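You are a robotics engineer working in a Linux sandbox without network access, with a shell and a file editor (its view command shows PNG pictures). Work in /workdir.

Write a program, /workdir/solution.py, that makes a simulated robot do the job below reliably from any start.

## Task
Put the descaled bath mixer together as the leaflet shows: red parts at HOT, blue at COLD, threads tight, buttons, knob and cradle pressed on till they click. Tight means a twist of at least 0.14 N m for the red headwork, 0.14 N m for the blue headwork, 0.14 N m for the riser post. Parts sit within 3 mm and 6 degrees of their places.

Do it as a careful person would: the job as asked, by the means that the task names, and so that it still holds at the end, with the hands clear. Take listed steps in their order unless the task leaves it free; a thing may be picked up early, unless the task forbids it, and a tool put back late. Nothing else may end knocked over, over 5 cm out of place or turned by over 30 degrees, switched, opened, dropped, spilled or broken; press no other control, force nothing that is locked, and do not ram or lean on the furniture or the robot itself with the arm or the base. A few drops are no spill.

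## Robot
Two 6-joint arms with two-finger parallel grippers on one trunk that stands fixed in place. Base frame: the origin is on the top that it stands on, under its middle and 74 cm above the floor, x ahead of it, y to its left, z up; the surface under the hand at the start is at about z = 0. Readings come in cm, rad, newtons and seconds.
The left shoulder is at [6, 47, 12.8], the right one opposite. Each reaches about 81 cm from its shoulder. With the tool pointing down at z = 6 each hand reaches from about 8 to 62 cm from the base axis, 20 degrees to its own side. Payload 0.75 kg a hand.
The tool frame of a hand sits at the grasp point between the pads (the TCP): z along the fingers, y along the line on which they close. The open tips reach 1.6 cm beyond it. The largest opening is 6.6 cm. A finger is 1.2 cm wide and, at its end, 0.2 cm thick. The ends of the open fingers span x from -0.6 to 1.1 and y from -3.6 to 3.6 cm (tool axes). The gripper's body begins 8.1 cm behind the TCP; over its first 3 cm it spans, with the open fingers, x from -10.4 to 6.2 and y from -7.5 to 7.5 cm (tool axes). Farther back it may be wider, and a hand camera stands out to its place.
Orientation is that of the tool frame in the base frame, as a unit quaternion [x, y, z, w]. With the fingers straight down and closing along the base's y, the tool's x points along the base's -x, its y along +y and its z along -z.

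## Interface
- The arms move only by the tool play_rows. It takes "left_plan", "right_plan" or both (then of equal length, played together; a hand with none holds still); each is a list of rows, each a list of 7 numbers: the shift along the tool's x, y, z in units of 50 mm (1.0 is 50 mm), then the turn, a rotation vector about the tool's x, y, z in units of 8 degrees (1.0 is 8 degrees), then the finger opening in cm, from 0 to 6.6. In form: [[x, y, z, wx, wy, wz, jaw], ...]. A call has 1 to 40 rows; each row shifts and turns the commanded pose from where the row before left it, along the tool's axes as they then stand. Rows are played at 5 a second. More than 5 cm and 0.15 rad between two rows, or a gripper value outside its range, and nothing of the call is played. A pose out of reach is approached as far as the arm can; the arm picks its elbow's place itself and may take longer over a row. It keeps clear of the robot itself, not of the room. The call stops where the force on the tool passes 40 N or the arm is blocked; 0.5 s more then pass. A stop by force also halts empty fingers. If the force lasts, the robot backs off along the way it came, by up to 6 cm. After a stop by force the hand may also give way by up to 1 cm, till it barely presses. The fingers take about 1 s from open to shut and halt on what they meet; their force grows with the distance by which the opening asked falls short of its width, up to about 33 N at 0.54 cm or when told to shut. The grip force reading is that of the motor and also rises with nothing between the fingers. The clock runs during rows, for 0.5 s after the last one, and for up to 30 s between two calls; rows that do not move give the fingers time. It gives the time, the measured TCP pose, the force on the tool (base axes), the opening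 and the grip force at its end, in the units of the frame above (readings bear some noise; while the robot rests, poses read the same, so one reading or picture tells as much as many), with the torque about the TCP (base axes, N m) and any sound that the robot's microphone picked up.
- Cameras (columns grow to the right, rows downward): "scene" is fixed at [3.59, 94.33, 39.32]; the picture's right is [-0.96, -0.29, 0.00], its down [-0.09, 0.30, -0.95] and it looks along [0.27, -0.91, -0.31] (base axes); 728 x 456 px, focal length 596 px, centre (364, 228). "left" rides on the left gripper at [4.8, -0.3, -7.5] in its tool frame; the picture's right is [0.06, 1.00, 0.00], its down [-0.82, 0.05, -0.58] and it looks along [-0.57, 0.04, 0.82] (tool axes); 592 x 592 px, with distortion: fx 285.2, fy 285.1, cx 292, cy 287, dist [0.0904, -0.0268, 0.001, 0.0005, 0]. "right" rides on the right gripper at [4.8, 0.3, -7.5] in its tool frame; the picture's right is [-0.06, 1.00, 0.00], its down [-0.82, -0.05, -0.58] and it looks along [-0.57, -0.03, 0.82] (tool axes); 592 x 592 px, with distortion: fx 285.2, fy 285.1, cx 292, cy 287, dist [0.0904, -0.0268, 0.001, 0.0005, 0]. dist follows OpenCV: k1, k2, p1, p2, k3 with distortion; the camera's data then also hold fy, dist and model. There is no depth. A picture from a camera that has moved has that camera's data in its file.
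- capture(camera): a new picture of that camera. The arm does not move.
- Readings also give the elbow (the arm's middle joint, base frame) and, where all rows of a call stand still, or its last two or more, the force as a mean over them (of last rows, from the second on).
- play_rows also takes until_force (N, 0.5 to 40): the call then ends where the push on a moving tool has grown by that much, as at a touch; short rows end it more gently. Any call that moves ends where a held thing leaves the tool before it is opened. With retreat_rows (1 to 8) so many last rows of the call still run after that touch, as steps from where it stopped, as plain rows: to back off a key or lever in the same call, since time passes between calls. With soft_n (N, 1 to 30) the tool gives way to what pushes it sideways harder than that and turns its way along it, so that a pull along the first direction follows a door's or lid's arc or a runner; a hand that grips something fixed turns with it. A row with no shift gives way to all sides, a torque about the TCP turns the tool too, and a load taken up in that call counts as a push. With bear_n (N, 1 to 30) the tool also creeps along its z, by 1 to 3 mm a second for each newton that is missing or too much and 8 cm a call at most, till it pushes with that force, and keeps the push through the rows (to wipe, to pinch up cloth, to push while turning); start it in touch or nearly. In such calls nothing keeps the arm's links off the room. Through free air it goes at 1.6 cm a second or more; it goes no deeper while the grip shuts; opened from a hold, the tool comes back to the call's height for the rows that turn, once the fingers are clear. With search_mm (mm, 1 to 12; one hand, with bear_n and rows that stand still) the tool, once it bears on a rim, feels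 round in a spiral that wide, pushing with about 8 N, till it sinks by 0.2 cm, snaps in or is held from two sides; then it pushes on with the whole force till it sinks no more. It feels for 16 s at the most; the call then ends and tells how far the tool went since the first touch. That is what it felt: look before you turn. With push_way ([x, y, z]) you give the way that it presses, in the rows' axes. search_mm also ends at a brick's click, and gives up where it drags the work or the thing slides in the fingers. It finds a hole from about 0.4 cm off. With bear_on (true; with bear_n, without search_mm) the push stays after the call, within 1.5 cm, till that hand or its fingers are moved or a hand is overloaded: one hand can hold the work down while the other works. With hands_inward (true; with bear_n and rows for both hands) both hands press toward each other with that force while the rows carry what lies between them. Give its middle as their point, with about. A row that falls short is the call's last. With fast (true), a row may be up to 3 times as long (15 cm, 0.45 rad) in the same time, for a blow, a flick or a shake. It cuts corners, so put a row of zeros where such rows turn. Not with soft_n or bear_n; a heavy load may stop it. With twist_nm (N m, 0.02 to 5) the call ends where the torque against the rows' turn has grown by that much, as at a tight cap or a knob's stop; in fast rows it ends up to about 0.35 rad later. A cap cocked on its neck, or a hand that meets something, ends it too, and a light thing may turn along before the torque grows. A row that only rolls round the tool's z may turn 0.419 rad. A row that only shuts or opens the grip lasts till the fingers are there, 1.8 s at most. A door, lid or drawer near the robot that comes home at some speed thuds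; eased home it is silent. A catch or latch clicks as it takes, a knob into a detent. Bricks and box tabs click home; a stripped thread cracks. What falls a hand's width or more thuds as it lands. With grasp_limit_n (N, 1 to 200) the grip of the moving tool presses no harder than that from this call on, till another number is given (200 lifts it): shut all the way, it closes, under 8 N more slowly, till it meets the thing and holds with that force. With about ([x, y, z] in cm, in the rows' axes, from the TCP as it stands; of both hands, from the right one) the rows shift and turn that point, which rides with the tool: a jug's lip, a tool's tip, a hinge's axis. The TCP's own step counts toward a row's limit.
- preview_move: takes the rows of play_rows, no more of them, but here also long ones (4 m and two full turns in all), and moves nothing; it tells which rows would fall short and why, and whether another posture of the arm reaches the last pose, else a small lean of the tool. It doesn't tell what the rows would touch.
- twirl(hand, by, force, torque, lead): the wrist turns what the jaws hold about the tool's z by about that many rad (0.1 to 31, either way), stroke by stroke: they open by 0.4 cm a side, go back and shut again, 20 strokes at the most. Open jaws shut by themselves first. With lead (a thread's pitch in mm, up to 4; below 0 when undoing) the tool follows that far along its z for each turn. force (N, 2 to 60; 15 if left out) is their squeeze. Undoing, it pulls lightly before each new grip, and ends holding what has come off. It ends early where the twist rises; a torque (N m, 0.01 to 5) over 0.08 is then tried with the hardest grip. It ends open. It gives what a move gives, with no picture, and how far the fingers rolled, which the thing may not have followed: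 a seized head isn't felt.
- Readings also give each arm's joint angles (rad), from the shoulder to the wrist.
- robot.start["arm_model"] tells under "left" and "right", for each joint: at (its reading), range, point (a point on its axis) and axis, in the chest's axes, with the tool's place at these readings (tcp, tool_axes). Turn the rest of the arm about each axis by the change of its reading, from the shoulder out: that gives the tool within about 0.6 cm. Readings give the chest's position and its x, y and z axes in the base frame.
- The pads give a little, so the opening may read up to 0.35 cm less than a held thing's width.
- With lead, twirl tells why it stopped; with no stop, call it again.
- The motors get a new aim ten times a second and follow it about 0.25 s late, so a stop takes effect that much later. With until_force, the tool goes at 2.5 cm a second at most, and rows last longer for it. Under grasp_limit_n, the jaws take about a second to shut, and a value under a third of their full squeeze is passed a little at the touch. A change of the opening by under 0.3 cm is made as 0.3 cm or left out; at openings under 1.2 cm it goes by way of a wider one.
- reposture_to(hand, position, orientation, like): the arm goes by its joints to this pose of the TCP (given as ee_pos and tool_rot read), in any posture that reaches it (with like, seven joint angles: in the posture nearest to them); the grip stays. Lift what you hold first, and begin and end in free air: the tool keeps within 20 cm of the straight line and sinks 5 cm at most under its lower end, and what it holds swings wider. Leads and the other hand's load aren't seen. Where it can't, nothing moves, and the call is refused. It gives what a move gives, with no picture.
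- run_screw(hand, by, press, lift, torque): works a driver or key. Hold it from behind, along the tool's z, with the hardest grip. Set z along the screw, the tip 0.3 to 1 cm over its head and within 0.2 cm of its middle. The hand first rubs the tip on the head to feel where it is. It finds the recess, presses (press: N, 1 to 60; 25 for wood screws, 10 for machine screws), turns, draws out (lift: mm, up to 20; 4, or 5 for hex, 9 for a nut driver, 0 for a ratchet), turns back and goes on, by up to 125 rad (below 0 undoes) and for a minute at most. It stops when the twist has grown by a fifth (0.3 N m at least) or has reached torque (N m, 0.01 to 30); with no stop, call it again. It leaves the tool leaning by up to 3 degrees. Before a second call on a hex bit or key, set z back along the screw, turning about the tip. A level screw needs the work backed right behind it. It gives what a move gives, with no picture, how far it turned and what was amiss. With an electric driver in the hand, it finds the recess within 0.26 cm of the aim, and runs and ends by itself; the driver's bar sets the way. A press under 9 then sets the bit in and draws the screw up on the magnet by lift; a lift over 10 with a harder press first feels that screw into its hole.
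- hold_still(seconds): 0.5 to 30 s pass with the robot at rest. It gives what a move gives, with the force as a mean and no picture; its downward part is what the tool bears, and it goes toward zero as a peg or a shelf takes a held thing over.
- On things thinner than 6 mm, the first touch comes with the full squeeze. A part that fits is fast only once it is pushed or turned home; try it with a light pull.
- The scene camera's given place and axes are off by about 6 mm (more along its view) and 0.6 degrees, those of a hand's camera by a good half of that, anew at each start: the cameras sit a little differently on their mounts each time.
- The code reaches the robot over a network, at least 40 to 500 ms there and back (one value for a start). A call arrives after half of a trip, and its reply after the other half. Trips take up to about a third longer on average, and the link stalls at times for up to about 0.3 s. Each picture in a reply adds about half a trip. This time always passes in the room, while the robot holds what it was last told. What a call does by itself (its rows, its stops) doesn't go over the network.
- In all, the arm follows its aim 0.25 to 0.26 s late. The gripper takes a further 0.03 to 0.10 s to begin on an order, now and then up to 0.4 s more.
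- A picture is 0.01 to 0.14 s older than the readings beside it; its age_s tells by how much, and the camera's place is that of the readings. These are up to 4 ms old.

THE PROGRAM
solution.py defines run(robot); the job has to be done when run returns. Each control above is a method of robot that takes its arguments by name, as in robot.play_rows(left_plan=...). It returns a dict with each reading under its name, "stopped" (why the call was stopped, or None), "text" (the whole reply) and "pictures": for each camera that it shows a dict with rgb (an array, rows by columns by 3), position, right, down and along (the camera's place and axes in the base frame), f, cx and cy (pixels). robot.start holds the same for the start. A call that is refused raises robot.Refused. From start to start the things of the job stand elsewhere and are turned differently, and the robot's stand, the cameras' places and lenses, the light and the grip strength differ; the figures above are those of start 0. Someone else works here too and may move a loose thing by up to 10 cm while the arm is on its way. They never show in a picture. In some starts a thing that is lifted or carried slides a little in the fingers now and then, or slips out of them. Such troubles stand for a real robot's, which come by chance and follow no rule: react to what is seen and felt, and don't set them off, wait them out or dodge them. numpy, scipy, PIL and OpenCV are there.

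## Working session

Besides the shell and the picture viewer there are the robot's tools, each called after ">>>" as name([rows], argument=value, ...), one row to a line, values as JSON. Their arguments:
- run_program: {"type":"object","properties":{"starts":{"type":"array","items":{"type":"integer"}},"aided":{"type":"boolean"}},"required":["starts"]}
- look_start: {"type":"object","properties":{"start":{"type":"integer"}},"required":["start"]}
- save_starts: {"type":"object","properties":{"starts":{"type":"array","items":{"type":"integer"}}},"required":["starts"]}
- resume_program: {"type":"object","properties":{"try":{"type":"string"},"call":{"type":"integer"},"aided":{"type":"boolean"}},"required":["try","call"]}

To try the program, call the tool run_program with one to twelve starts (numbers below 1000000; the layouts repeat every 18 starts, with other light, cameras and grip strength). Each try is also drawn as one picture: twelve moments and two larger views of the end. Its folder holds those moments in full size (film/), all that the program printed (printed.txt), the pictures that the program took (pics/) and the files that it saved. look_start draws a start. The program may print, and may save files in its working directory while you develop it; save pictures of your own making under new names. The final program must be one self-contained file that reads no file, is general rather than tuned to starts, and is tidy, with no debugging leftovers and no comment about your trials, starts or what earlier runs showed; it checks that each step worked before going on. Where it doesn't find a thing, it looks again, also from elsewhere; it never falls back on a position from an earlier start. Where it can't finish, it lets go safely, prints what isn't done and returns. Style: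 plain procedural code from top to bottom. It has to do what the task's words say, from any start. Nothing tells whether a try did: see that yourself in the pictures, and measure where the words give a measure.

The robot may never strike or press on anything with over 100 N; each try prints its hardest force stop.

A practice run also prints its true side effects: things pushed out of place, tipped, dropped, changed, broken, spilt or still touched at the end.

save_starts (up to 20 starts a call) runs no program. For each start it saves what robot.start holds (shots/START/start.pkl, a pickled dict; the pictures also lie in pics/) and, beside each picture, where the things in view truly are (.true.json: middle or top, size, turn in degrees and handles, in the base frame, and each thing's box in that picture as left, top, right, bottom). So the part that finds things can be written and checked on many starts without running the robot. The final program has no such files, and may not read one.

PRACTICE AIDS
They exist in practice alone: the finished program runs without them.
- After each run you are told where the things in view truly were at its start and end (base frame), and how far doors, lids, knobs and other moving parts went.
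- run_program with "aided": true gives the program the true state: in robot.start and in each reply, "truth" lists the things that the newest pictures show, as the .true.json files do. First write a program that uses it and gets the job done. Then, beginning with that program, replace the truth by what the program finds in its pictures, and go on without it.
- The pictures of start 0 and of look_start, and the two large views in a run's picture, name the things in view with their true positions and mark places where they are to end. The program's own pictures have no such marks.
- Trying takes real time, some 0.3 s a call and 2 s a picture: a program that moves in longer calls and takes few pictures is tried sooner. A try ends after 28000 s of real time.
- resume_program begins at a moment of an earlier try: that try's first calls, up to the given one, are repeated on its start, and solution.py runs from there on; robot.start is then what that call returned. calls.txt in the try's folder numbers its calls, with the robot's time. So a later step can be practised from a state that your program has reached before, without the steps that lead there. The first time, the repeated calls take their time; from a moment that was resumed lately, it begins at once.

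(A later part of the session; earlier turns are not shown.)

```bash
cd /workdir && cat src/p5_fit.py src/p4_shapes.py
```

```text
# ---------------------------------------------------------------- fitting shapes to pictures

FINGER_EDGES = (((0.83, 0.15, 1.6), (1.57, 1.66, -2.0), 14), ((-0.16, 0, 1.6), (-2.31, 0.58, -4.5), 20),
                ((0.83, 0, 1.6), (-0.16, 0, 1.6), 6))
FINGER_HULLS = (((0.83, 0, 1.6), (-0.16, 0, 1.6), (0.83, 0.15, 1.6), (2.1, 0.57, -4.4), (2.1, 2.66, -4.4),
                 (-3.2, 0.8, -7), (-3.2, 2.7, -7)),
                ((2.1, 0.57, -4.4), (2.1, 2.7, -4.4), (3.1, 0.7, -5.3), (3.1, 2.7, -5.3), (2.8, 0.7, -7.5), (2.8, 2.9, -7.5),
                 (-3.2, 0.8, -7), (-3.2, 2.9, -7), (-3.2, 0.3, -8.1), (-3.2, 2.9, -8.1)))


def on_finger(points, side, opening):
    return (np.array(points, float) + vec(0, opening / 2, 0)) * vec(1, side, 1)


def clear_pixels(view):
    """Where the picture shows the room, not the hand's own fingers."""
    if "clear" not in view:
        hidden = np.uint8(~ARM[view["hand"]]["inside"])
        for hull in FINGER_HULLS:
            for side in (-1, 1):
                pixels = project(view, local(camera_mount(view["hand"]), on_finger(hull, side, view["jaw"])))[0]
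                cv2.fillConvexPoly(hidden, cv2.convexHull(np.int32(pixels.round())), 1)
        view["clear"] = cv2.dilate(hidden, np.ones((5, 5), np.uint8)) == 0
    return view["clear"]


def pick(image, pixels):
    """The image's values at these pixels; zero outside it."""
    x, y = np.moveaxis(np.int32(pixels + 0.5), -1, 0)
    inside = (x >= 0) & (y >= 0) & (x < image.shape[1]) & (y < image.shape[0])
    values = image[y * inside, x * inside]
    values[~inside] = 0
    return values


def draw(view, shape, pose):
    """For each pixel, one more than the number of the quad seen there; and which quads face the camera."""
    seen = chain(inverse(view["camera"]), pose)
    pixels, depth = project(view, carry(seen, shape["quads"]))
    sightlines = shape["centres"] - inverse(seen)[0]
    front = (sightlines * shape["normals"]).sum(1) < 0
    order = np.flatnonzero(front & (shape["stuff"] != WOOD) & (shape["stuff"] != MAT) & (depth.min(1) > 1))
    order = order[np.argsort(-depth[order].mean(1))]
    image = np.zeros(view["rgb"].shape[:2], np.uint16)
    for number, corners in zip(order.tolist(), np.int32(pixels[order] * 16)):
        cv2.fillConvexPoly(image, corners, number + 1, shift=4)
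    return image, front, np.r_[1e3, depth.mean(1)]


def behind(view, things):
    """The view, with the depth from which on these things hide others."""
    depth = np.full(view["rgb"].shape[:2], 1e3, np.float32)
    for thing in things:
        image, _, depths = draw(view, thing["shape"], thing["pose"])
        depth = np.minimum(depth, np.float32(depths)[image])
    return dict(view, depth=depth)


def outline_points(view, shape, pose):
    """The shape's visible edges: their numbers, middles in the picture, normals there and lengths."""
    image, front, depths = draw(view, shape, pose)
    one, two = front[shape["sides"]].T
    edges = np.flatnonzero((one != two) | (shape["crisp"] & one))
    ends, depth = project(view, local(view["camera"], carry(pose, shape["ends"][edges])))
    middle, way = ends.mean(1), ends[:, 1] - ends[:, 0]
    across = unit(way[:, ::-1] * vec(1, -1))
    cover = np.max([depths[pick(image, middle + k * across)] for k in (-1, 0, 1)], 0)
    if "depth" in view:
        cover = np.minimum(cover, pick(view["depth"], middle))
    good = (depth.min(1) > 2) & (depth.mean(1) < cover + 0.3) & (norm(way) > 0.7)
    for k in (-2, 2):
        good &= pick(clear_pixels(view), middle + k * across)
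    return edges[good], middle[good], across[good], norm(way)[good]


def edge_peaks(rgb, middles, across, reach):
    """Searches across each edge; gives the offsets of the steps in colour there, and how clear they are."""
    offsets = np.arange(-reach - 1, reach + 1.1, 0.5)
    beside = across[:, ::-1] * vec(1, -1)
    lines = [middles[:, None] + offsets[:, None] * across[:, None] + k * beside[:, None] for k in (-1.5, 0, 1.5)]
    lines = [cv2.remap(rgb, np.float32(line), None, cv2.INTER_CUBIC).astype(np.float32) for line in lines]
    mean = cv2.blur(sum(lines) / 3, (3, 1))
    step = norm(mean[:, 2:] - mean[:, :-2]) - norm(lines[2] - lines[0])[:, 1:-1] / 6
    step /= 5 + 0.06 * mean[:, 1:-1].mean(2)
    left, mid, right = step[:, :-2], step[:, 1:-1], step[:, 2:]
    clear = np.where((mid > left) & (mid >= right) & (mid > 0), mid ** 2 / (1 + mid ** 2), 0)
    where = offsets[2:-2] + 0.25 * (right - left) / np.maximum(2 * mid - left - right, 1e-6)
    best = np.argsort(-clear, 1)[:, :3 + int(reach / 2)]
    return np.take_along_axis(where, best, 1), np.take_along_axis(clear, best, 1)


def pixel_slopes(view, points, across):
    """How fast points move across their edges in the picture as they move in the base frame."""
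    C, R = view["camera"]
    p = local(view["camera"], points)
    slopes = np.c_[across, -(across * p[:, :2]).sum(1) / p[:, 2]] / p[:, 2:]
    return ARM[view["hand"]]["f"] * slopes @ R.T


def weigh_peaks(where, clear, expected, width):
    """For each edge: how far its peaks lie from where it is expected, and how much to trust that."""
    miss = where - expected[:, None]
    share = clear * np.exp(-0.5 * (miss / width[:, None]) ** 2)
    total = share.sum(1)
    return (share * miss).sum(1) / (total + 1e-9), total / (total + 0.25)


def fit(shape, pose, views, spread, reaches=(0.3, 0.12), prior=None, shake=0.04):
    """Moves a shape onto the edges in the pictures.

    spread is how far (shift, turn) it may well lie from the prior pose, reaches how far each pass searches,
    shake how far each picture may be off by itself, besides a doubt about the distance that it tells.
    Gives the pose and the share of its edges that were found.
    """
    prior = pose if prior is None else prior
    firmness = np.diag(np.array(spread, float) ** -2) if np.ndim(spread) == 1 else np.linalg.inv(spread)
    for reach in reaches:
        found = []
        for view in views:
            edges, middles, across, lengths = outline_points(view, shape, pose)
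            if len(edges) < 8:
                continue
            points = carry(pose, shape["ends"][edges].mean(1))
            slopes = pixel_slopes(view, points, across)
            scale = norm(slopes)
            peaks = edge_peaks(view["rgb"], middles, across, int(np.clip(1.6 * reach * np.median(scale), 3, 30)))
            ray = 0.6 * (points.mean(0) - view["camera"][0]) / norm(middles.std(0))
            found.append((np.c_[slopes, np.cross(points - pose[0], slopes)], scale, np.minimum(lengths, 8) / 8, *peaks,
                          np.linalg.inv(shake ** 2 * EYE + np.outer(ray, ray))))
        if not found:
            return pose, 0.0
        step, own = np.zeros(6), np.zeros((len(found), 3))
        for shrink in np.geomspace(0.7, 0.25, 7):
            H, g, hit, keep = firmness.copy(), firmness @ (gap(prior, pose) - step), 0, []
            for (J, scale, size, where, clear, steadiness), shift in zip(found, own):
                width = np.maximum(shrink * reach * scale, 0.7)
                miss, trust = weigh_peaks(where, clear, J @ step + J[:, :3] @ shift, width)
                weighted = J.T * size * trust / (0.5 * width.mean()) ** 2
                Hv, gv = weighted @ J, weighted @ (miss + J[:, :3] @ shift)
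                give = np.linalg.inv(Hv[:3, :3] + steadiness)
                H += Hv - Hv[:, :3] @ give @ Hv[:3]
                g += gv - Hv[:, :3] @ give @ gv[:3]
                hit += size @ trust
                keep.append((give, Hv[:3], gv[:3]))
            change = np.linalg.solve(H, g)
            step += change
            own = [give @ (gv - Hv @ change) for give, Hv, gv in keep]
        pose = nudged(pose, step)
    return pose, hit / sum(item[2].sum() for item in found)


def sight_fingers(hand, views):
    """Finds where the camera sits on its hand from the outline of the open fingers."""
    arm = ARM[hand]
    rgb = np.maximum(np.median([view["rgb"] for view in views], 0), 60).astype(np.uint8)
    ends = np.vstack([np.stack([line[1:-2], line[2:-1]], 1) for line in (np.linspace(a, b, n + 3) for a, b, n in FINGER_EDGES)])
    ends = np.vstack([on_finger(ends, side, views[0]["jaw"]) for side in (-1, 1)])
    value, firmness = arm["cal"][18:], np.diag(CAL_SPREAD[18:] ** -2)
    for reach in (20, 10, 5, 3):
        view = {"hand": hand, "camera": nudged(arm["mount"], value)}
        pixels = project(view, local(view["camera"], ends))[0]
        across = unit((pixels[:, 1] - pixels[:, 0])[:, ::-1] * vec(1, -1))
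        where, clear = edge_peaks(rgb, pixels.mean(1), across, reach)
        clear *= (clear > 0.6) & pick(arm["inside"], pixels.mean(1))[:, None]
        slopes = -pixel_slopes(view, ends.mean(1), across)
        J, step = np.c_[slopes, np.cross(ends.mean(1) - view["camera"][0], slopes)], np.zeros(6)
        for width in np.geomspace(0.6 * reach, 0.25 * reach, 4):
            miss, trust = weigh_peaks(where, clear, J @ step, np.full(len(J), width))
            H = J.T * trust @ J / (0.7 * width) ** 2
            step += np.linalg.solve(H + firmness, J.T @ (trust * miss) / (0.7 * width) ** 2 - firmness @ (value + step))
        value = value + step
    if trust.mean() > 0.35:
        arm["mount_seen"] = value, H + firmness
    dbg("fingers", hand, value[:3], np.degrees(value[3:]), trust.mean())  #DEV


# ---------------------------------------------------------------- shapes
# A shape is a mesh of small quads.  A profile runs from the bottom, up the outside and into the bore,
# as rows of radius, height and the stuff of the band that follows.

BRASS, CHROME, RED, BLUE, WHITE, WOOD, MAT, BLACK, BORE = range(9)
MAT_TOP, BOARD_TOP = 0.8, 2.0


def circle(sides):
    turns = np.arange(sides) * 2 * np.pi / sides
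    return np.c_[np.cos(turns), np.sin(turns)]


def polygon(corners, step):
    return np.vstack([np.linspace(a, b, int(norm(b - a) / step + 0.993), endpoint=False)
                      for a, b in zip(corners, np.roll(corners, -1, 0))])


def lathe(profile, pose=ORIGIN, outline=circle(24), step=0.4):
    rows = np.array([(*row, 0)[:3] for row in profile], float)
    size = vec(norm(outline).max(), 1)
    counts = (norm(np.diff(rows[:, :2], axis=0) * size) / step + 0.993).astype(int)
    fine = np.vstack([np.linspace(a, b, n, endpoint=False) for a, b, n in zip(rows, rows[1:], counts)] + [rows[-1]])
    stuff = np.repeat(rows[:-1, 2], counts).astype(int)
    grid = carry(pose, np.dstack([fine[:, None, :1] * outline, np.repeat(fine[:, 1:2], len(outline), 1)]))
    beside = np.roll(grid, -1, 1)
    quads = np.stack([grid[:-1], beside[:-1], beside[1:], grid[1:]], 2).reshape(-1, 4, 3)
    faces = np.arange(len(quads)).reshape(len(stuff), -1)
    ends = np.vstack([np.stack(pair, 2).reshape(-1, 2, 3) for pair in ((grid[1:-1], beside[1:-1]), (grid[:-1], grid[1:]))])
    sides = np.vstack([np.stack(pair, 2).reshape(-1, 2) for pair in ((faces[:-1], faces[1:]), (np.roll(faces, 1, 1), faces))])
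    normals = unit(np.cross(quads[:, 2] - quads[:, 0], quads[:, 3] - quads[:, 1]))
    stuff = np.repeat(stuff, len(outline))
    bent = (normals[sides[:, 0]] * normals[sides[:, 1]]).sum(1) < 0.72
    return {"quads": quads, "normals": normals, "stuff": stuff, "ends": ends, "sides": sides,
            "crisp": bent & (stuff[sides[:, 0]] < BLACK) | (stuff[sides[:, 0]] != stuff[sides[:, 1]])}


def along(start, way):
    return vec(*start), swing(UP, unit(vec(*way)))


def tube(points, radius, sides=16):
    points = np.array(points, float)
    return [lathe([(radius, 0, CHROME), (radius, norm(b - a))], along(a, b - a), circle(sides))
            for a, b in zip(points, points[1:])]


def block(low, high, stuff, step):
    (x0, y0, z0), (x1, y1, z1) = low, high
    corners = np.array([(1, 1), (-1, 1), (-1, -1), (1, -1)]) * vec(x1 - x0, y1 - y0) / 2
    return lathe([(0, z0, stuff), (1, z0, stuff), (1, z1, stuff), (0, z1)], (vec(x0 + x1, y0 + y1, 0) / 2, EYE),
                 polygon(corners, step), 2 * step)


def moved(shape, pose):
    return dict(shape, quads=carry(pose, shape["quads"]), ends=carry(pose, shape["ends"]),
                normals=shape["normals"] @ pose[1].T)


def joined(*shapes):
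    firsts = np.cumsum([0] + [len(shape["quads"]) for shape in shapes])
    whole = {key: np.concatenate([shape[key] for shape in shapes]) for key in ("quads", "normals", "stuff", "ends", "crisp")}
    whole["sides"] = np.vstack([shape["sides"] + first for shape, first in zip(shapes, firsts)])
    quads = whole["quads"]
    whole["centres"] = quads.mean(1)
    outside = whole["centres"] + 0.7 * whole["normals"]
    whole["open"] = (cKDTree(whole["centres"]).query(outside)[0] > 0.5) | (whole["stuff"] == BLACK)
    whole["slab"] = (whole["stuff"] == (MAT if MAT in whole["stuff"] else WOOD))
    whole["areas"] = norm(np.cross(quads[:, 2] - quads[:, 0], quads[:, 3] - quads[:, 1])) / 2
    return whole


def copies(shapes, count):
    return [moved(shape, (np.zeros(3), rot_z(2 * np.pi * k / count))) for k in range(count) for shape in shapes]


def jumper_shape():
    return joined(lathe([(0, 0, BLACK), (0.9, 0, BLACK), (0.9, 0.3, BRASS), (0.91, 0.5, BRASS), (0.31, 0.5, BRASS),
                         (0.31, 2.88, BRASS), (0.21, 3.0, BRASS), (0, 3.0)]))


def piston_shape():
    return joined(lathe([(0, 0, BRASS), (0.69, 0, BRASS), (0.815, 0.13, BRASS), (0.815, 0.43, BLACK), (0.815, 0.78, BRASS),
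                         (0.815, 2.42, BLACK), (0.815, 2.77, BRASS), (0.815, 3.07, BRASS), (0.69, 3.2, BRASS), (0, 3.2)]))


def headwork_shape(colour):
    return joined(
        lathe([(0.38, 0.5, BORE), (0.38, 0, BRASS), (0.92, 0, BRASS), (1.0, 0.8)]),
        lathe([(0.6, 0.8, BRASS), (1.5, 0.8, BRASS), (1.5, 2.0, BRASS), (0.6, 2.0)], ORIGIN, polygon(circle(6), 0.3)),
        lathe([(0.88, 2.0, BRASS), (0.92, 2.2, colour), (0.92, 3.12, colour), (0.4, 3.12, BRASS), (0.4, 6.72, BRASS),
               (0.3, 6.8, BRASS), (0, 6.8)]))


def shroud_shape():
    return joined(lathe([(1.0, 2.7, BORE), (1.85, 1.3, BORE), (1.9, 0, CHROME), (2.06, 0, CHROME), (1.97, 0.9, CHROME),
                         (1.9, 1.7, CHROME), (1.54, 2.46, CHROME), (1.0, 3.1, CHROME), (0.48, 3.1, BLACK), (0.48, 2.8, BLACK),
                         (0, 2.8)]))


def handle_shape():
    spoke = lathe([(0.34, 0.9, CHROME), (0.32, 1.78, CHROME), (0.52, 2.3, CHROME), (0.55, 2.5, CHROME), (0.28, 2.8, CHROME),
                   (0, 2.8)], along((0, 0, 1.2), (1, 0, 0)), circle(12))
    hub = lathe([(0, 0.5, BLACK), (0.44, 0.5, BLACK), (0.44, 0, CHROME), (0.95, 0, CHROME), (1.08, 1.6, CHROME),
                 (0.96, 2.0, CHROME), (0.44, 2.0, BLACK), (0.44, 1.5, BLACK), (0, 1.5)])
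    return joined(hub, *copies([spoke], 4))


def button_shape(colour):
    return joined(lathe([(0, 0.5, BORE), (0.42, 0.5, BORE), (0.42, 0, CHROME), (1.04, 0, CHROME), (1.04, 0.44, colour),
                         (1.05, 1.1, colour), (0.92, 1.4, colour), (0, 1.4)]))


def knob_shape():
    return joined(lathe([(0, 0.8, BORE), (0.35, 0.8, BORE), (0.35, 0, WHITE), (1.0, 0, WHITE), (1.07, 1.72, WHITE),
                         (0.82, 2.2, WHITE), (0, 2.2)]))


def riser_shape():
    return joined(lathe([(0, 0.9, BORE), (1.3, 0.9, BORE), (1.3, 0, CHROME), (1.78, 0, CHROME), (1.78, 1.2, CHROME),
                         (1.6, 1.45, CHROME), (1.32, 2.2, CHROME), (0.7, 3.2, CHROME), (0.7, 8.4, CHROME), (0.9, 8.85, CHROME),
                         (0.9, 9.5, CHROME), (0.4, 9.5, BRASS), (0.4, 10.6, BRASS), (0.3, 10.7, BRASS), (0, 10.7)]))


def cradle_shape():
    prong = [(0, 1.8), (0.95, 1.85), (1.48, 2.3), (1.48, 3.55), (2.02, 4.47)]
    forks = [piece for side in (-1, 1) for piece in tube([(3.8, side * y, z) for y, z in prong], 0.28, 10)]
    hub = lathe([(0.42, 0.5, BORE), (0.42, 0, CHROME), (0.9, 0, CHROME), (0.9, 1.78, CHROME), (0.7, 2.0, CHROME), (0, 2.0)])
    return joined(hub, *copies(forks + [block((0.6, -0.42, 1.7), (3.6, 0.42, 2.0), CHROME, 0.3)], 2))


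def handset_shape():
    """The grip lies along x, and the head hangs at its -x end."""
    grip = lathe([(0.63, -7.6, CHROME), (0.63, -5.7, CHROME), (1.12, -5.7, CHROME), (1.28, -5.3, CHROME), (1.1, -4.95, WHITE),
                  (1.1, 5.9, CHROME), (1.28, 6.25, CHROME), (1.12, 6.64, CHROME), (0.8, 6.64, BRASS), (0.8, 8.15, BRASS),
                  (0, 8.15)], along((0, 0, 0), (1, 0, 0)))
    head = lathe([(0, -3.4, CHROME), (2.5, -3.4, CHROME), (2.62, -2.95, CHROME), (1.23, -2.25, CHROME), (0.68, -1.5, CHROME),
                  (0.63, -1.1)], (vec(-9.1, 0, 0), EYE))
    return joined(grip, head, *tube([(-7.6, 0, 0), (-8.65, 0, -0.15), (-9.1, 0, -1.1)], 0.63))


def mixer_shape():
    """COLD is at +x and the spout points to -y."""
    port = lathe([(2.6, 2, CHROME), (2.6, 2.35, CHROME), (1.35, 3.15, CHROME), (1.35, 4.15, CHROME), (2.05, 5.7, CHROME),
                  (2.05, 8.47, CHROME), (1.06, 8.47, BORE), (1.06, 6, BORE), (0, 6)], (vec(9, 0, 0), EYE))
    centre = lathe([(1.2, 4.2, CHROME), (1.96, 4.8, CHROME), (1.96, 8.27, CHROME), (1.23, 8.27, BRASS), (1.23, 9.08, BRASS),
                    (0.94, 9.08, BORE), (0.94, 7, BORE), (0, 7)])
    pin = lathe([(0.8, 7, CHROME), (0.8, 8.1, CHROME), (0.29, 8.1, BRASS), (0.29, 9.2, BRASS), (0, 9.2)],
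                (vec(0, -5.6, 0), EYE), circle(16))
    spout = tube([(0, -1.8, 5.7), (0, -6.7, 6.3), (0, -8.1, 6.0), (0, -8.85, 4.55)], 1.05)
    board = block((-13.5, -7.68, 0), (13.5, 5.3, BOARD_TOP), WOOD, 1)
    return joined(centre, pin, board, *spout, *copies([port] + tube([(2, 0, 5.74), (7, 0, 5.74)], 1.1), 2))


def mat_shape(width, *fittings):
    return joined(block((-10.5, -width / 2, 0), (10.5, width / 2, MAT_TOP), MAT, 1), *fittings)


def pegged_mat_shape():
    return mat_shape(20, *[lathe([(0.3, 0.8, WOOD), (0.3, 2, WOOD), (0, 2)], (vec(7.5, y, 0), EYE), circle(8))
                           for y in (-1.5, 5.5)])


def blocked_mat_shape():
    return mat_shape(24, *[block((5.5, y - 0.4, 0.8), (9.5, y + 0.4, 4.3), WOOD, 0.5) for y in (-5.8, 1.9)])
```

```bash
cd /workdir && cat src/p6_find.py; cat t_knob.py; cat ed.py; cat build.py; cat m_dev.py m_exp.py; cat lg.sh r.sh
```

```text
# ---------------------------------------------------------------- finding things
# Colours are taken relative to the table's, as log red/green, log blue/green and log brightness.
# For each stuff: their means, their spreads and their correlations.

COLOURS = (((0.16, -0.57, -0.52), (0.134, 0.358, 0.45), (-0.85, -0.92, 0.78)),
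           ((-0.05, 0.17, -0.19), (0.045, 0.056, 0.33), (-0.79, -0.45, 0.21)),
           ((1.01, 0.06, -0.63), (0.397, 0.102, 0.39), (-0.29, -0.82, 0.59)),
           ((-0.55, 0.76, -0.58), (0.252, 0.189, 0.35), (-0.81, 0.20, -0.58)),
           ((-0.08, 0.18, 0.26), (0.037, 0.049, 0.17), (-0.86, -0.73, 0.73)),
           ((0.01, -0.01, -0.05), (0.039, 0.048, 0.19), (-0.83, -0.71, 0.67)),
           ((0.24, -0.10, -0.75), (0.045, 0.055, 0.26), (-0.85, -0.53, 0.47)),
           ((-0.02, 0.16, -2.22), (0.123, 0.150, 0.81), (-0.67, -0.08, -0.10)))
GROUND = BORE
CELL = 0.4
TABLE = vec(4, -58), vec(58, 58)

# For each kind of thing: its shape, how often it repeats round its axis (0: round), the tilts at which it rests.
KINDS = {
    "pegged mat": (pegged_mat_shape(), 1, (0,)),
    "blocked mat": (blocked_mat_shape(), 1, (0,)),
    "mixer": (mixer_shape(), 1, (0,)),
    "piston": (piston_shape(), 0, (0, 90)),
    "jumper": (jumper_shape(), 0, (0, 104)),
    "red headwork": (headwork_shape(RED), 6, (0, 90, 100)),
    "blue headwork": (headwork_shape(BLUE), 6, (0, 90, 100)),
    "shroud": (shroud_shape(), 0, (0, 96, 180)),
    "handle": (handle_shape(), 4, (0, 180)),
    "knob": (knob_shape(), 0, (0, 90, 180)),
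    "red button": (button_shape(RED), 0, (0, 90, 180)),
    "blue button": (button_shape(BLUE), 0, (0, 90, 180)),
    "riser": (riser_shape(), 0, (0, 96)),
    "cradle": (cradle_shape(), 2, (0, 75, 180)),
    "handset": (handset_shape(), 1, (0, 60, -60))}
SLABS = ("pegged mat", "blocked mat", "mixer")
THINGS = []


def new_thing(kind, pose):
    return {"kind": kind, "shape": KINDS[kind][0], "pose": pose}


def points_of(thing):
    return carry(thing["pose"], thing["shape"]["centres"])


def middle_of(thing):
    points = points_of(thing)
    return (points.min(0) + points.max(0)) / 2


def ground_height(points, margin=0.0):
    """The height of the table, mat or board under each point."""
    height = np.zeros(points.shape[:-1])
    for thing in THINGS:
        if thing["kind"] in SLABS:
            slab = thing["shape"]["quads"][thing["shape"]["slab"]].reshape(-1, 3)
            p = local(thing["pose"], points)[..., :2]
            inside = ((p > slab.min(0)[:2] - margin) & (p < slab.max(0)[:2] + margin)).all(-1)
            height = np.maximum(height, inside * slab[:, 2].max())
    return height


def find_leaflet():
    """Stands a wall where most of the points seen high over the table lie in one leaning plane."""
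    cloud = JOB["cloud"][(JOB["cloud"][:, 2] > 3) & (norm(JOB["cloud"]) < 90)]
    if len(cloud) < 20:
        return
    a, b, c = cloud[np.random.default_rng(0).integers(len(cloud), size=(3, 500))]
    normals = unit(np.cross(b - a, c - a))
    on = (abs(normals @ cloud.T - (normals * a).sum(1, keepdims=True)) < 0.4) & (abs(normals[:, 2:] - 0.45) < 0.4)
    sheet = cloud[on[on.sum(1).argmax()]]
    if len(sheet) < 20:
        return
    normal = np.linalg.svd(sheet - sheet.mean(0))[2][2]
    normal *= np.sign(normal[2])
    R = rot_z(np.arctan2(-normal[1], -normal[0]))
    lean = np.arcsin(normal[2])
    low, high = np.percentile(sheet @ R[:, 1], (2, 98)) + vec(-5, 5)
    wall = moved(block((0, low, 0), (0.5, high, 29), WHITE, 0.5), (np.zeros(3), rot_y(lean)))
    shape = joined(wall, block((0.5, low, 0), (18, high, 1), WHITE, 0.5))
    THINGS.append({"kind": "leaflet", "shape": shape, "pose": (-R[:, 0] * (sheet.mean(0) @ normal) / np.cos(lean), R)})


def tints(rgb):
    return np.log(rgb + np.float32(6)) @ np.float32([[1, 0, 1 / 3], [-1, -1, 1 / 3], [0, 1, 1 / 3]])


def learn_table_colour(hand, views):
    grid = np.mgrid[16:42, -50:51, 0:1].reshape(3, -1).T
    seen = []
    for view in views:
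        pixels = project(view, local(view["camera"], grid))[0]
        seen.append(tints(pick(view["rgb"], pixels[pick(clear_pixels(view), pixels)])))
    seen = np.vstack(seen)
    ARM[hand]["wood"] = np.median(seen[seen[:, 2] > np.median(seen[:, 2])], 0)


def chances(view):
    """For each pixel of the halved picture, how well it goes with each stuff and with the ground."""
    if "chances" not in view:
        colours = tints(cv2.pyrDown(view["rgb"])) - ARM[view["hand"]]["wood"]
        odds = []
        for mean, spread, (ab, ac, bc) in COLOURS:
            cov = np.array([[1, ab, ac], [ab, 1, bc], [ac, bc, 1]]) * np.outer(spread, spread)
            miss = (colours - np.float32(mean)) @ np.float32(np.linalg.cholesky(np.linalg.inv(cov)))
            odds.append((1 + (miss ** 2).sum(-1) / 5) ** -4 / np.sqrt(np.linalg.det(cov)))
        p = np.dstack(odds + [odds[WOOD] + odds[MAT]]) / sum(odds)[..., None]
        p[..., CHROME] += 0.7 * p[..., WHITE]
        p[..., WHITE] += 0.3 * p[..., CHROME]
        view["chances"] = np.uint8(255 * np.minimum(p, 1))
    return view["chances"]


def gather_evidence(views, low, high):
    """For each cell of a box over the table, the chances of each stuff, as a mean over the pictures.

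    Pixels that show a known thing count little, and as ground.
    """
    axes = [np.arange(a, b, CELL, dtype=np.float32) for a, b in zip(low, high)]
    plane = np.dstack(np.meshgrid(*axes, [0], indexing="ij"))
    total = np.zeros((32,) + plane.shape[:2] + (GROUND + 1,), np.float32)
    count = np.full(total.shape[:3], 0.1, np.float32)
    for view in views:
        known = cv2.dilate(np.uint8(view["depth"] < 1e3), np.ones((5, 5), np.uint8))
        worth = clear_pixels(view) * np.float32(1 - 0.75 * known)
        image = np.where(known[::2, ::2, None], np.uint8(255 * (np.arange(GROUND + 1) == GROUND)), chances(view))
        for level in range(len(total)):
            seen = local(view["camera"], plane + UP * level * CELL)
            pixels = project(view, seen)[0]
            weight = np.float32(pick(worth, pixels) * np.minimum(1, (27 / norm(seen)) ** 4))
            total[level] += weight[..., None] * cv2.remap(image, np.float32(pixels / 2), None, cv2.INTER_LINEAR)
            count[level] += weight
    return np.uint8(total / count[..., None]), plane


def telling(shape, R):
    """How much the colour of each quad tells; steep chrome mirrors the table."""
    level = shape["normals"] @ R[2] > 0.5
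    return np.where(level, vec(1, 1, 1, 1, 1, 0, 1, 1, 0)[shape["stuff"]], vec(1, 0.2, 1, 1, 1, 0, 1, 0, 0)[shape["stuff"]])


def sample(weights, count):
    return np.searchsorted(np.cumsum(weights) / weights.sum(), (np.arange(count) + 0.5) / count)


def resting_origin(shape, R):
    """Where a shape's origin is when it rests in this turn with its middle over the frame's origin."""
    points = shape["centres"] @ R.T
    return -np.r_[(points.min(0) + points.max(0))[:2] / 2, (shape["quads"] @ R[2]).min()]


def template(shape, R):
    """For a shape resting in this turn: its origin, and the cells (level, x, y, stuff) on it and round it."""
    points, normals, origin = shape["centres"] @ R.T, shape["normals"] @ R.T, resting_origin(shape, R)
    stuff, up = shape["stuff"], normals[:, 2]
    weights = shape["areas"] * telling(shape, R) * np.maximum(up + 0.3, 0) * shape["open"]
    body = sample(weights / np.sqrt(np.bincount(stuff, weights) + 0.1)[stuff], 120)
    outer = shape["open"] & (up > -0.5) & ((up < 0.5) | (stuff != MAT)) & (stuff != WOOD)
    halo = sample(shape["areas"] * outer, 80)
    spots = np.vstack([points[body], points[halo] + 0.8 * normals[halo]]) + origin
    stuff = np.r_[stuff[body], np.full(len(halo), WOOD if MAT in stuff else GROUND)]
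    return origin, np.c_[np.int32(np.round(np.maximum(spots[:, 2], 0) / CELL)), np.int32(np.round(spots[:, :2] / CELL)), stuff]


def resting_turns(kind):
    shape, repeats, tilts = KINDS[kind]
    turns = []
    for tilt in tilts:
        R = rot_x(np.radians(tilt))
        span = 2 * np.pi if tilt % 180 else 2 * np.pi / repeats if repeats else 0
        step = min(0.5, 1.5 / np.ptp(shape["centres"] @ R.T, axis=0)[:2].max())
        yaws = np.arange(-0.7, 0.7, step) if "mat" in kind else np.linspace(0, span, int(span / step) + 1, endpoint=False)
        turns += [rot_z(yaw) @ R for yaw in yaws]
    return np.array(turns)


def likely_poses(kind, volume, plane):
    """Yields, place after place, the poses at which the evidence looks most like this kind of thing."""
    shape = KINDS[kind][0]
    stuffs = [s for s in set(shape["stuff"]) if s not in (WOOD, BORE)]
    levels = 8 + int(shape["centres"][:, 2].max() / CELL)
    signs = cv2.blur(np.float32(volume[:levels, :, :, stuffs].sum(-1).max(0)), (3, 3))
    floor = ground_height(plane)
    known = [thing for thing in THINGS if "mat" not in thing["kind"]]
    if known and kind not in SLABS:
        signs *= solid(known).query(plane + UP * (floor[..., None] + 1), distance_upper_bound=1)[0] > 0.6
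    xs, ys = np.nonzero(signs > 50)
    levels = np.int32(floor[xs, ys] / CELL + 0.5)
    turns, steps = resting_turns(kind), np.array(volume.strides)
    templates = [template(shape, R) for R in turns]
    scores = np.zeros((len(turns), len(xs)))
    for k, (_, cells) in enumerate(templates):
        seen = volume.take((np.c_[levels, xs, ys] @ steps[:3])[:, None] + cells @ steps, mode="clip")
        groups = np.float32(cells[:, 3:] == np.unique(cells[:, 3]))
        scores[k] = np.exp(np.log(seen @ groups / groups.sum(0) / 255 + 0.02) @ groups.mean(0))
    ways = turns[:, :, [2, 0] if KINDS[kind][1] in (1, 2) else [2]]
    while len(xs) and scores.max() > 0:
        best, n = scores.max(), scores.max(0).argmax()
        near = np.hypot(xs - xs[n], ys - ys[n]) * CELL < 2
        here, poses = scores * near, []
        while len(poses) < 5 and here.max() > 0.7 * best:
            k, n = np.unravel_index(here.argmax(), here.shape)
            poses.append((plane[xs[n], ys[n]] + UP * levels[n] * CELL + templates[k][0], turns[k]))
            dbg("likely", kind, poses[-1][0], turns[k][:, 2], here[k, n], level=3)  #DEV
            here[(ways * ways[k]).sum(1).min(1) > 0.95] = 0
            here[abs(turns[:, 2, 2] - turns[k, 2, 2]) < 0.01] *= 0.95
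        scores[:, near] = 0
        yield poses


def tipped_poses(thing):
    """The poses in which a thing that is at the edge of a mat may lean off it."""
    middle, ring = middle_of(thing), np.c_[circle(24), np.zeros(24)]
    slope = ground_height(middle + 2.5 * ring) @ ring
    turns = [rot(tilt * np.cross(unit(slope), UP)) @ levelled(thing["pose"][1]) for tilt in (0.3, 0.5)]
    return [(np.r_[middle[:2], z] + resting_origin(thing["shape"], R), R) for R in turns for z in (0, 0.4)
            if norm(slope) > 1 and thing["kind"] not in SLABS]


def best_views(thing, views, count):
    """The pictures that show the most of a thing."""
    points = points_of(thing)[::9]
    worth = []
    for view in views:
        pixels, depth = project(view, local(view["camera"], points))
        worth.append(pick(clear_pixels(view), pixels).mean() ** 2 / norm(points.mean(0) - view["camera"][0]))
    return [views[k] for k in np.argsort(worth)[::-1][:count] if worth[k] > 0.1 * max(worth)]


def colour_match(thing, views):
    """How far the pixels that a thing would cover have its colours."""
    shape = thing["shape"]
    stuff, worth = shape["stuff"], telling(shape, thing["pose"][1])
    quads, seen = [np.zeros(0, int)], [np.zeros(0)]
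    for view in views:
        image, _, depths = draw(view, shape, thing["pose"])
        image = (image * clear_pixels(view) * (depths[image] < view.get("depth", 1e3) + 0.3))[::2, ::2]
        quads.append(image[image > 0] - 1)
        seen.append(chances(view)[image > 0, stuff[quads[-1]]] / 255)
    quads = np.concatenate(quads)
    counts = np.bincount(stuff[quads], worth[quads], BORE + 1)
    means = np.bincount(stuff[quads], worth[quads] * np.concatenate(seen), BORE + 1) / (counts + 1e-9)
    vague = np.isin(np.arange(BORE + 1), (CHROME, BLACK))
    doubt = np.maximum(1 - means / np.where(vague, 0.4, 0.55), 0) * counts / (counts + np.where(vague, 60, 15))
    return np.prod(1 - np.where(np.arange(BORE + 1) == BLACK, 0.3, 0.8) * doubt)


def settle(thing, views, spread, reaches, count=6):
    """Fits a thing to the pictures and judges how well it matches them."""
    views = best_views(thing, views, count)
    thing["pose"], edges = fit(thing["shape"], thing["pose"], views, spread, reaches)
    colours = 1 if "mat" in thing["kind"] else colour_match(thing, views)
    thing.update(edges=edges, match=edges * colours)
    thing["detail"] = edges, colours, len(views)  #DEV
    return thing


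def likeliest(guesses):
    return max(guesses, key=lambda guess: guess["match"])


def solid(things):
    """A search tree of the things' points that stand above the ground."""
    return cKDTree(np.vstack([points_of(thing)[~thing["shape"]["slab"]] for thing in things]))


def overlap(a, b):
    if (a["kind"] in SLABS) != (b["kind"] in SLABS) and "mixer" not in (a["kind"], b["kind"]):
        return False
    small, large = sorted((a, b), key=lambda thing: thing["shape"]["areas"].sum())
    return np.median(cKDTree(points_of(large)).query(points_of(small)[::5])[0]) < (3 if "mat" in a["kind"] else 0.55)


def find(kinds, views, low, high, least=0.42):
    """Looks for one thing of each kind listed and adds those found to THINGS; gives the kinds not found."""
    wanted, guesses = list(kinds), []

    def accept(thing, match):
        taken = any(overlap(thing, other) for other in THINGS)
        dbg("guess", thing["kind"], middle_of(thing), thing["match"], np.array(thing["detail"]), taken, level=3)  #DEV
        if thing["kind"] in wanted and thing["match"] > match and not taken:
            wanted.remove(thing["kind"])
            THINGS.append(settle(thing, views, [0.3] * 3 + [0.15] * 3, (0.2, 0.1), 10))

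    for places, sure in ((2, 0.6), (5, 0.58), (20, 0.55)):
        if not wanted:
            break
        views = [behind(view, [thing for thing in THINGS if thing["kind"] in KINDS]) for view in views]
        volume, plane = gather_evidence(views, low, high)
        for kind in sorted(set(wanted), key=lambda kind: (-KINDS[kind][0]["areas"].sum(), kind)):
            tilt = 0.02 if kind in SLABS else 0.25
            manner = views, [0.6] * 3 + [tilt, tilt, 0.2], (0.7, 0.35, 0.15), 5
            for _, poses in zip(range(places + wanted.count(kind)), likely_poses(kind, volume, plane)):
                best = likeliest(settle(new_thing(kind, pose), *manner) for pose in poses)
                if best["match"] > 0.3:
                    raised = [shifted(pose, 0.5 * UP) for pose in poses if best["match"] < sure]
                    best = likeliest([best] + [settle(new_thing(kind, pose), *manner) for pose in tipped_poses(best) + raised])
                guesses.append(best)
                accept(best, sure)
                if kind not in wanted:
                    break
    for thing in sorted(guesses, key=lambda thing: -thing["match"]):
        accept(thing, least)
    return wanted


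def level_world(views):
    """Corrects the calibrated frame so that the mats and the board lie at height zero."""
    feet = np.vstack([carry(thing["pose"], vec((-7, 0, 0), (7, 0, 0))) for thing in THINGS if thing["kind"] in SLABS])
    firm = np.vstack([np.c_[feet[:, :2], np.ones(len(feet))], 5 * EYE[:2]])
    a, b, c = np.linalg.lstsq(firm, np.r_[feet[:, 2], 0, 0], rcond=None)[0]
    dbg("level", a, b, c, feet[:, 2] - firm[:-2] @ vec(a, b, c))  #DEV
    JOB["level"] = -c * UP, swing(unit(vec(-a, -b, 1)), UP)
    for thing in THINGS:
        thing["pose"] = chain(JOB["level"], thing["pose"])
    for view in views:
        view["camera"] = chain(JOB["level"], view["camera"])
    JOB["cloud"] = carry(JOB["level"], JOB["cloud"])
from lib import *
import re
def ev(t,views):
    views=best_views(t,views,10)
    L=sum((np.minimum(outline_points(v,t['shape'],t['pose'])[3],8)/8).sum() for v in views); return L
def dark(t,views):
    """how much darker the middle of each end is than the ring round it"""
    out=[]
    for z,way in ((0,-1),(2.2,1)):
        r=[]
        for v in views:
            c=carry(t['pose'],z*UP); cs=unit(v['camera'][0]-c)@t['pose'][1][:,2]*way
            P=project(v,local(v['camera'],carry(t['pose'],np.c_[np.vstack([.12*circle(8),.6*circle(8)]),np.full(16,z)])))[0]
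            if cs>0.35 and pick(clear_pixels(v),P).all():
                g=np.log(pick(v['rgb'],P).mean(1)+5); r.append(np.median(g[8:])-np.median(g[:8]))
        out.append(np.array(r))
    return out
for run in ['015_start117','015_start108','015_start110','015_start112','015_start114']:
    A=load_views(run); S=[v for v in A if v['tag']=='survey']; k=load_state(run,[v['n'] for v in A if v['tag']=='look'][0])
    L=open(f'runs/{run}/dbg.txt').read(); m=re.search(r'\[(\d+) \S+ part knob',L)
    for v in A: v['camera']=chain(true_tool(v['hand'],v['q'],v['play']),camera_mount(v['hand']))
    for h in HANDS: learn_table_colour(h,[v for v in S if v['hand']==h])
    t=[t for t in THINGS if t['kind']=='knob'][0]
    for views in [S]+([[v for v in A if v['n']==int(m.group(1))]] if m else []):
        a=settle(dict(t),views,[.3]*3+[.15]*3,(.35,.2,.1),10); b=settle(dict(t,pose=chain(a['pose'],(2.2*UP,rot_y(np.pi)))),views,[.3]*3+[.15]*3,(.35,.2,.1),10)
        print(run,len(views),'as is %.2f %.0f'%(a['match'],ev(a,views)),'flipped %.2f %.0f'%(b['match'],ev(b,views)),dark(a,views),dark(b,views))
def sub(f,*pairs):
    import glob
    p=glob.glob('/workdir/src/%s*.py'%f)[0]; s=open(p).read()
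    for a,b in zip(pairs[::2],pairs[1::2]):
        assert s.count(a)==1,(s.count(a),a); s=s.replace(a,b)
    open(p,'w').write(s)
def fun(f,name,new):
    """replace a whole top-level function"""
    import glob,re
    p=glob.glob('/workdir/src/%s*.py'%f)[0]; s=open(p).read()
    a=s.index('def %s('%name); m=re.search(r'\n\n\n',s[a:]); b=a+m.start()+1 if m else len(s)
    s=s[:a]+new.lstrip('\n')+s[b:] if new else s[:a]+s[b+2:]
    open(p,'w').write(s)
"""build.py [main.py]  -> dev solution.py ; build.py final -> clean solution.py"""
import sys,glob,re,os
src=''.join(open(f).read() for f in sorted(glob.glob('/workdir/src/p*.py')))
if sys.argv[1:]==['final']:
    out=''.join(l for l in src.splitlines(True) if not l.rstrip().endswith('#DEV'))
else:
    main=open(sys.argv[1]).read().replace('__RESUME__',repr(os.path.abspath(sys.argv[2]) if len(sys.argv)>2 else None))
    out=("import os,sys\nos.environ['OMP_NUM_THREADS']=os.environ['OPENBLAS_NUM_THREADS']='1'\nsys.path.insert(0,'/workdir')\nfrom devhook import *\n"+src+'\ncv2.setNumThreads(1)\n'+main+
         "\n_run=run\ndef run(robot):\n    try: _run(Wrap(robot))\n    finally: dbg('END wall',round(time.time()-T0),'cpu',round(time.process_time()))\n")
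compile(out,'solution.py','exec'); open('/workdir/solution.py','w').write(out); print('built',len(out.splitlines()),'lines')

NAMES={'mixer':'bath mixer body','jumper':'washer jumper','shroud':'bell shroud','piston':'diverter piston','handle':'cross handle','handset':'shower handset','red button':'red index button','blue button':'blue index button','knob':'diverter knob','riser':'riser post','cradle':'handset cradle'}
def show(v,thing,tag):
    u=project(v,local(v['camera'],points_of(thing)))[0]; c=(u.min(0)+u.max(0))/2; h=np.ptp(u,axis=0).max()*0.75+10
    if tag=='mixer' or h>230: c,h=vec(290,230),230
    s=180/h; M=np.array([[s,0,180-s*c[0]],[0,s,180-s*c[1]]]); im=cv2.warpAffine(v['rgb'][:,:,::-1].copy(),M,(360,360),flags=cv2.INTER_CUBIC)
    for p in outline_points(v,thing['shape'],thing['pose'])[1]@M[:,:2].T+M[:,2]: cv2.circle(im,tuple(np.int32(p*16).tolist()),12,(0,255,0),-1,cv2.LINE_AA,4)
    cv2.imwrite('s%04d_%s.jpg'%(LAST['n'],tag),im)
def tell(hand,thing,tag):
    """true place of the thing on the mixer"""
    if not LAST['truth']: return
    if hand: look(hand)
    T=LAST['truth']; m=[t for t in T if t['name']=='bath mixer body']
    if m: LAST['m']=m[0]
    if 'm' not in LAST: return
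    m=LAST['m']; R=rot_z(np.radians(m['yaw'])); M=(vec(*m['centre'])*vec(1,1,0)+R@vec(0,2.3,0),R)
    p=held_pose(hand)[0] if hand and ARM[hand]['held'] else thing['pose'][0]
    c=[t for t in T if t['name']==NAMES.get(thing['kind'],thing['kind'])]
    if not c: return dbg('TRUE',tag,'unseen')
    t=min(c,key=lambda t:norm(vec(*t['centre'])-p)); q=thing['shape']['quads'].reshape(-1,3); mid=(q.min(0)+q.max(0))/2
    dbg('TRUE',tag,thing['kind'],local(M,vec(*t['centre']))-mid,'tilt',t['tilt'],'yaw',(t['yaw']-m['yaw']+180)%360-180,'mixer',m['centre'],m['yaw'])
RESUME=__RESUME__
def snapshot(goal):
    A={h:{k:v for k,v in ARM[h].items() if k not in('maps','inside')} for h in HANDS}
    T=[dict(t) for t in THINGS]; ids={id(t):n for t,n in zip(THINGS,T)}
    for t in T:
        if t['kind'] in KINDS and t['kind']!='mixer': t['shape']=None
    for h in HANDS:
        if A[h]['held']: A[h]['held']=ids[id(A[h]['held'])]
        if 'plan' in A[h]: A[h]['plan']={k:(True if k=='thing' else v) for k,v in A[h]['plan'].items()}
    pickle.dump((A,T,{k:v for k,v in JOB.items() if k not in('robot','cloud')},[s is goal for s in STEPS].index(True),LAST.get('m')),open('state%04d.pkl'%LAST['n'],'wb'))
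def resume(todo):
    A,T,J,k,m=pickle.load(open(RESUME,'rb'))
    for h in HANDS: ARM[h].update(A[h])
    for t in T: t['shape']=t['shape'] or KINDS[t['kind']][0]
    THINGS[:]=T; JOB.update(J)
    if 'fitted' not in J:
        k+=2*(k>=12); JOB['fitted']={tuple(g['place']):(g['kind'],(g['place']-THREAD_DEPTH*(g['how']=='screw')*UP,EYE)) for g in STEPS[:k]}
    del todo[:k]
    if m: LAST['m']=m
    return True

NAMES={'mixer':'bath mixer body','jumper':'washer jumper','shroud':'bell shroud','piston':'diverter piston','handle':'cross handle','handset':'shower handset','red button':'red index button','blue button':'blue index button','knob':'diverter knob','riser':'riser post','cradle':'handset cradle'}
def show(v,thing,tag):
    u=project(v,local(v['camera'],points_of(thing)))[0]; c=(u.min(0)+u.max(0))/2; h=np.ptp(u,axis=0).max()*0.75+10
    if tag=='mixer' or h>230: c,h=vec(290,230),230
    s=180/h; M=np.array([[s,0,180-s*c[0]],[0,s,180-s*c[1]]]); im=cv2.warpAffine(v['rgb'][:,:,::-1].copy(),M,(360,360),flags=cv2.INTER_CUBIC)
    for p in outline_points(v,thing['shape'],thing['pose'])[1]@M[:,:2].T+M[:,2]: cv2.circle(im,tuple(np.int32(p*16).tolist()),12,(0,255,0),-1,cv2.LINE_AA,4)
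    cv2.imwrite('s%04d_%s.jpg'%(LAST['n'],tag),im)
def tell(hand,thing,tag):
    """true place of the thing on the mixer"""
    if not LAST['truth']: return
    if hand: look(hand)
    T=LAST['truth']; m=[t for t in T if t['name']=='bath mixer body']
    if m: LAST['m']=m[0]
    if 'm' not in LAST: return
    m=LAST['m']; R=rot_z(np.radians(m['yaw'])); M=(vec(*m['centre'])*vec(1,1,0)+R@vec(0,2.3,0),R)
    p=held_pose(hand)[0] if hand and ARM[hand]['held'] else thing['pose'][0]
    c=[t for t in T if t['name']==NAMES.get(thing['kind'],thing['kind'])]
    if not c: return dbg('TRUE',tag,'unseen')
    t=min(c,key=lambda t:norm(vec(*t['centre'])-p)); q=thing['shape']['quads'].reshape(-1,3); mid=(q.min(0)+q.max(0))/2
    dbg('TRUE',tag,thing['kind'],local(M,vec(*t['centre']))-mid,'tilt',t['tilt'],'yaw',(t['yaw']-m['yaw']+180)%360-180,'mixer',m['centre'],m['yaw'])
RESUME=__RESUME__
def snapshot(goal):
    A={h:{k:v for k,v in ARM[h].items() if k not in('maps','inside')} for h in HANDS}
    T=[dict(t) for t in THINGS]; ids={id(t):n for t,n in zip(THINGS,T)}
    for t in T:
        if t['kind'] in KINDS and t['kind']!='mixer': t['shape']=None
    for h in HANDS:
        if A[h]['held']: A[h]['held']=ids[id(A[h]['held'])]
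        if 'plan' in A[h]: A[h]['plan']={k:(True if k=='thing' else v) for k,v in A[h]['plan'].items()}
    pickle.dump((A,T,{k:v for k,v in JOB.items() if k not in('robot','cloud')},[s is goal for s in STEPS].index(True),LAST.get('m')),open('state%04d.pkl'%LAST['n'],'wb'))
def resume(todo):
    A,T,J,k,m=pickle.load(open(RESUME,'rb'))
    for h in HANDS: ARM[h].update(A[h])
    for t in T: t['shape']=t['shape'] or KINDS[t['kind']][0]
    THINGS[:]=T; JOB.update(J)
    if 'fitted' not in J:
        k+=2*(k>=12); JOB['fitted']={tuple(g['place']):(g['kind'],(g['place']-THREAD_DEPTH*(g['how']=='screw')*UP,EYE)) for g in STEPS[:k]}
    del todo[:k]
    if m: LAST['m']=m
    return True
S=int(os.getcwd().split('start')[-1])
STEPS[:]=[STEPS[k] for k in ((3,5,7,10,11,14,15,16) if S%2 else (4,6,8,12,13,14,15,16))]
_ool=out_of_line; OFF=[0.0]; SEEN=set()
def out_of_line(thing,goal): return _ool(thing,goal)+OFF[0]
_mf=make_fast
def make_fast(thing,goal):
    key=id(goal)
    if key not in SEEN and (goal['kind']=='cradle' or goal is STEPS[4]):
        SEEN.add(key); OFF[0]=(0.7 if goal['kind']=='cradle' else 0.25)*(1 if S%3 else -1); R=thing['pose'][1]
        try: turn_into_line(thing,goal)
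        finally: OFF[0]=0
        dbg('EXP upset')
        if goal['kind']=='cradle': thing['pose']=thing['pose'][0],R; thing['lost']=True
        return False
    return _mf(thing,goal)
#!/bin/bash
# lg.sh RUN [pattern]  -> filtered log
grep -v "^  " runs/$1/dbg.txt | sed -E 's/ \/ (left|right) joints allow a turn about the tool.s z of: \[[^]]*\]//; s/(left|right) joints allow a turn about the tool.s z of: \[[^]]*\]( \/ )?//' | grep -v "SAYS $" | grep -E "${2:-.}" | cut -c1-${3:-220}
#!/bin/bash
./lg.sh $1 "" ${4:-150} | awk -v a=$2 -v b=$3 '{n=substr($1,2)+0} n>=a&&n<=b' | sed -E 's/\[ +/[/g; s/ +/ /g'
```

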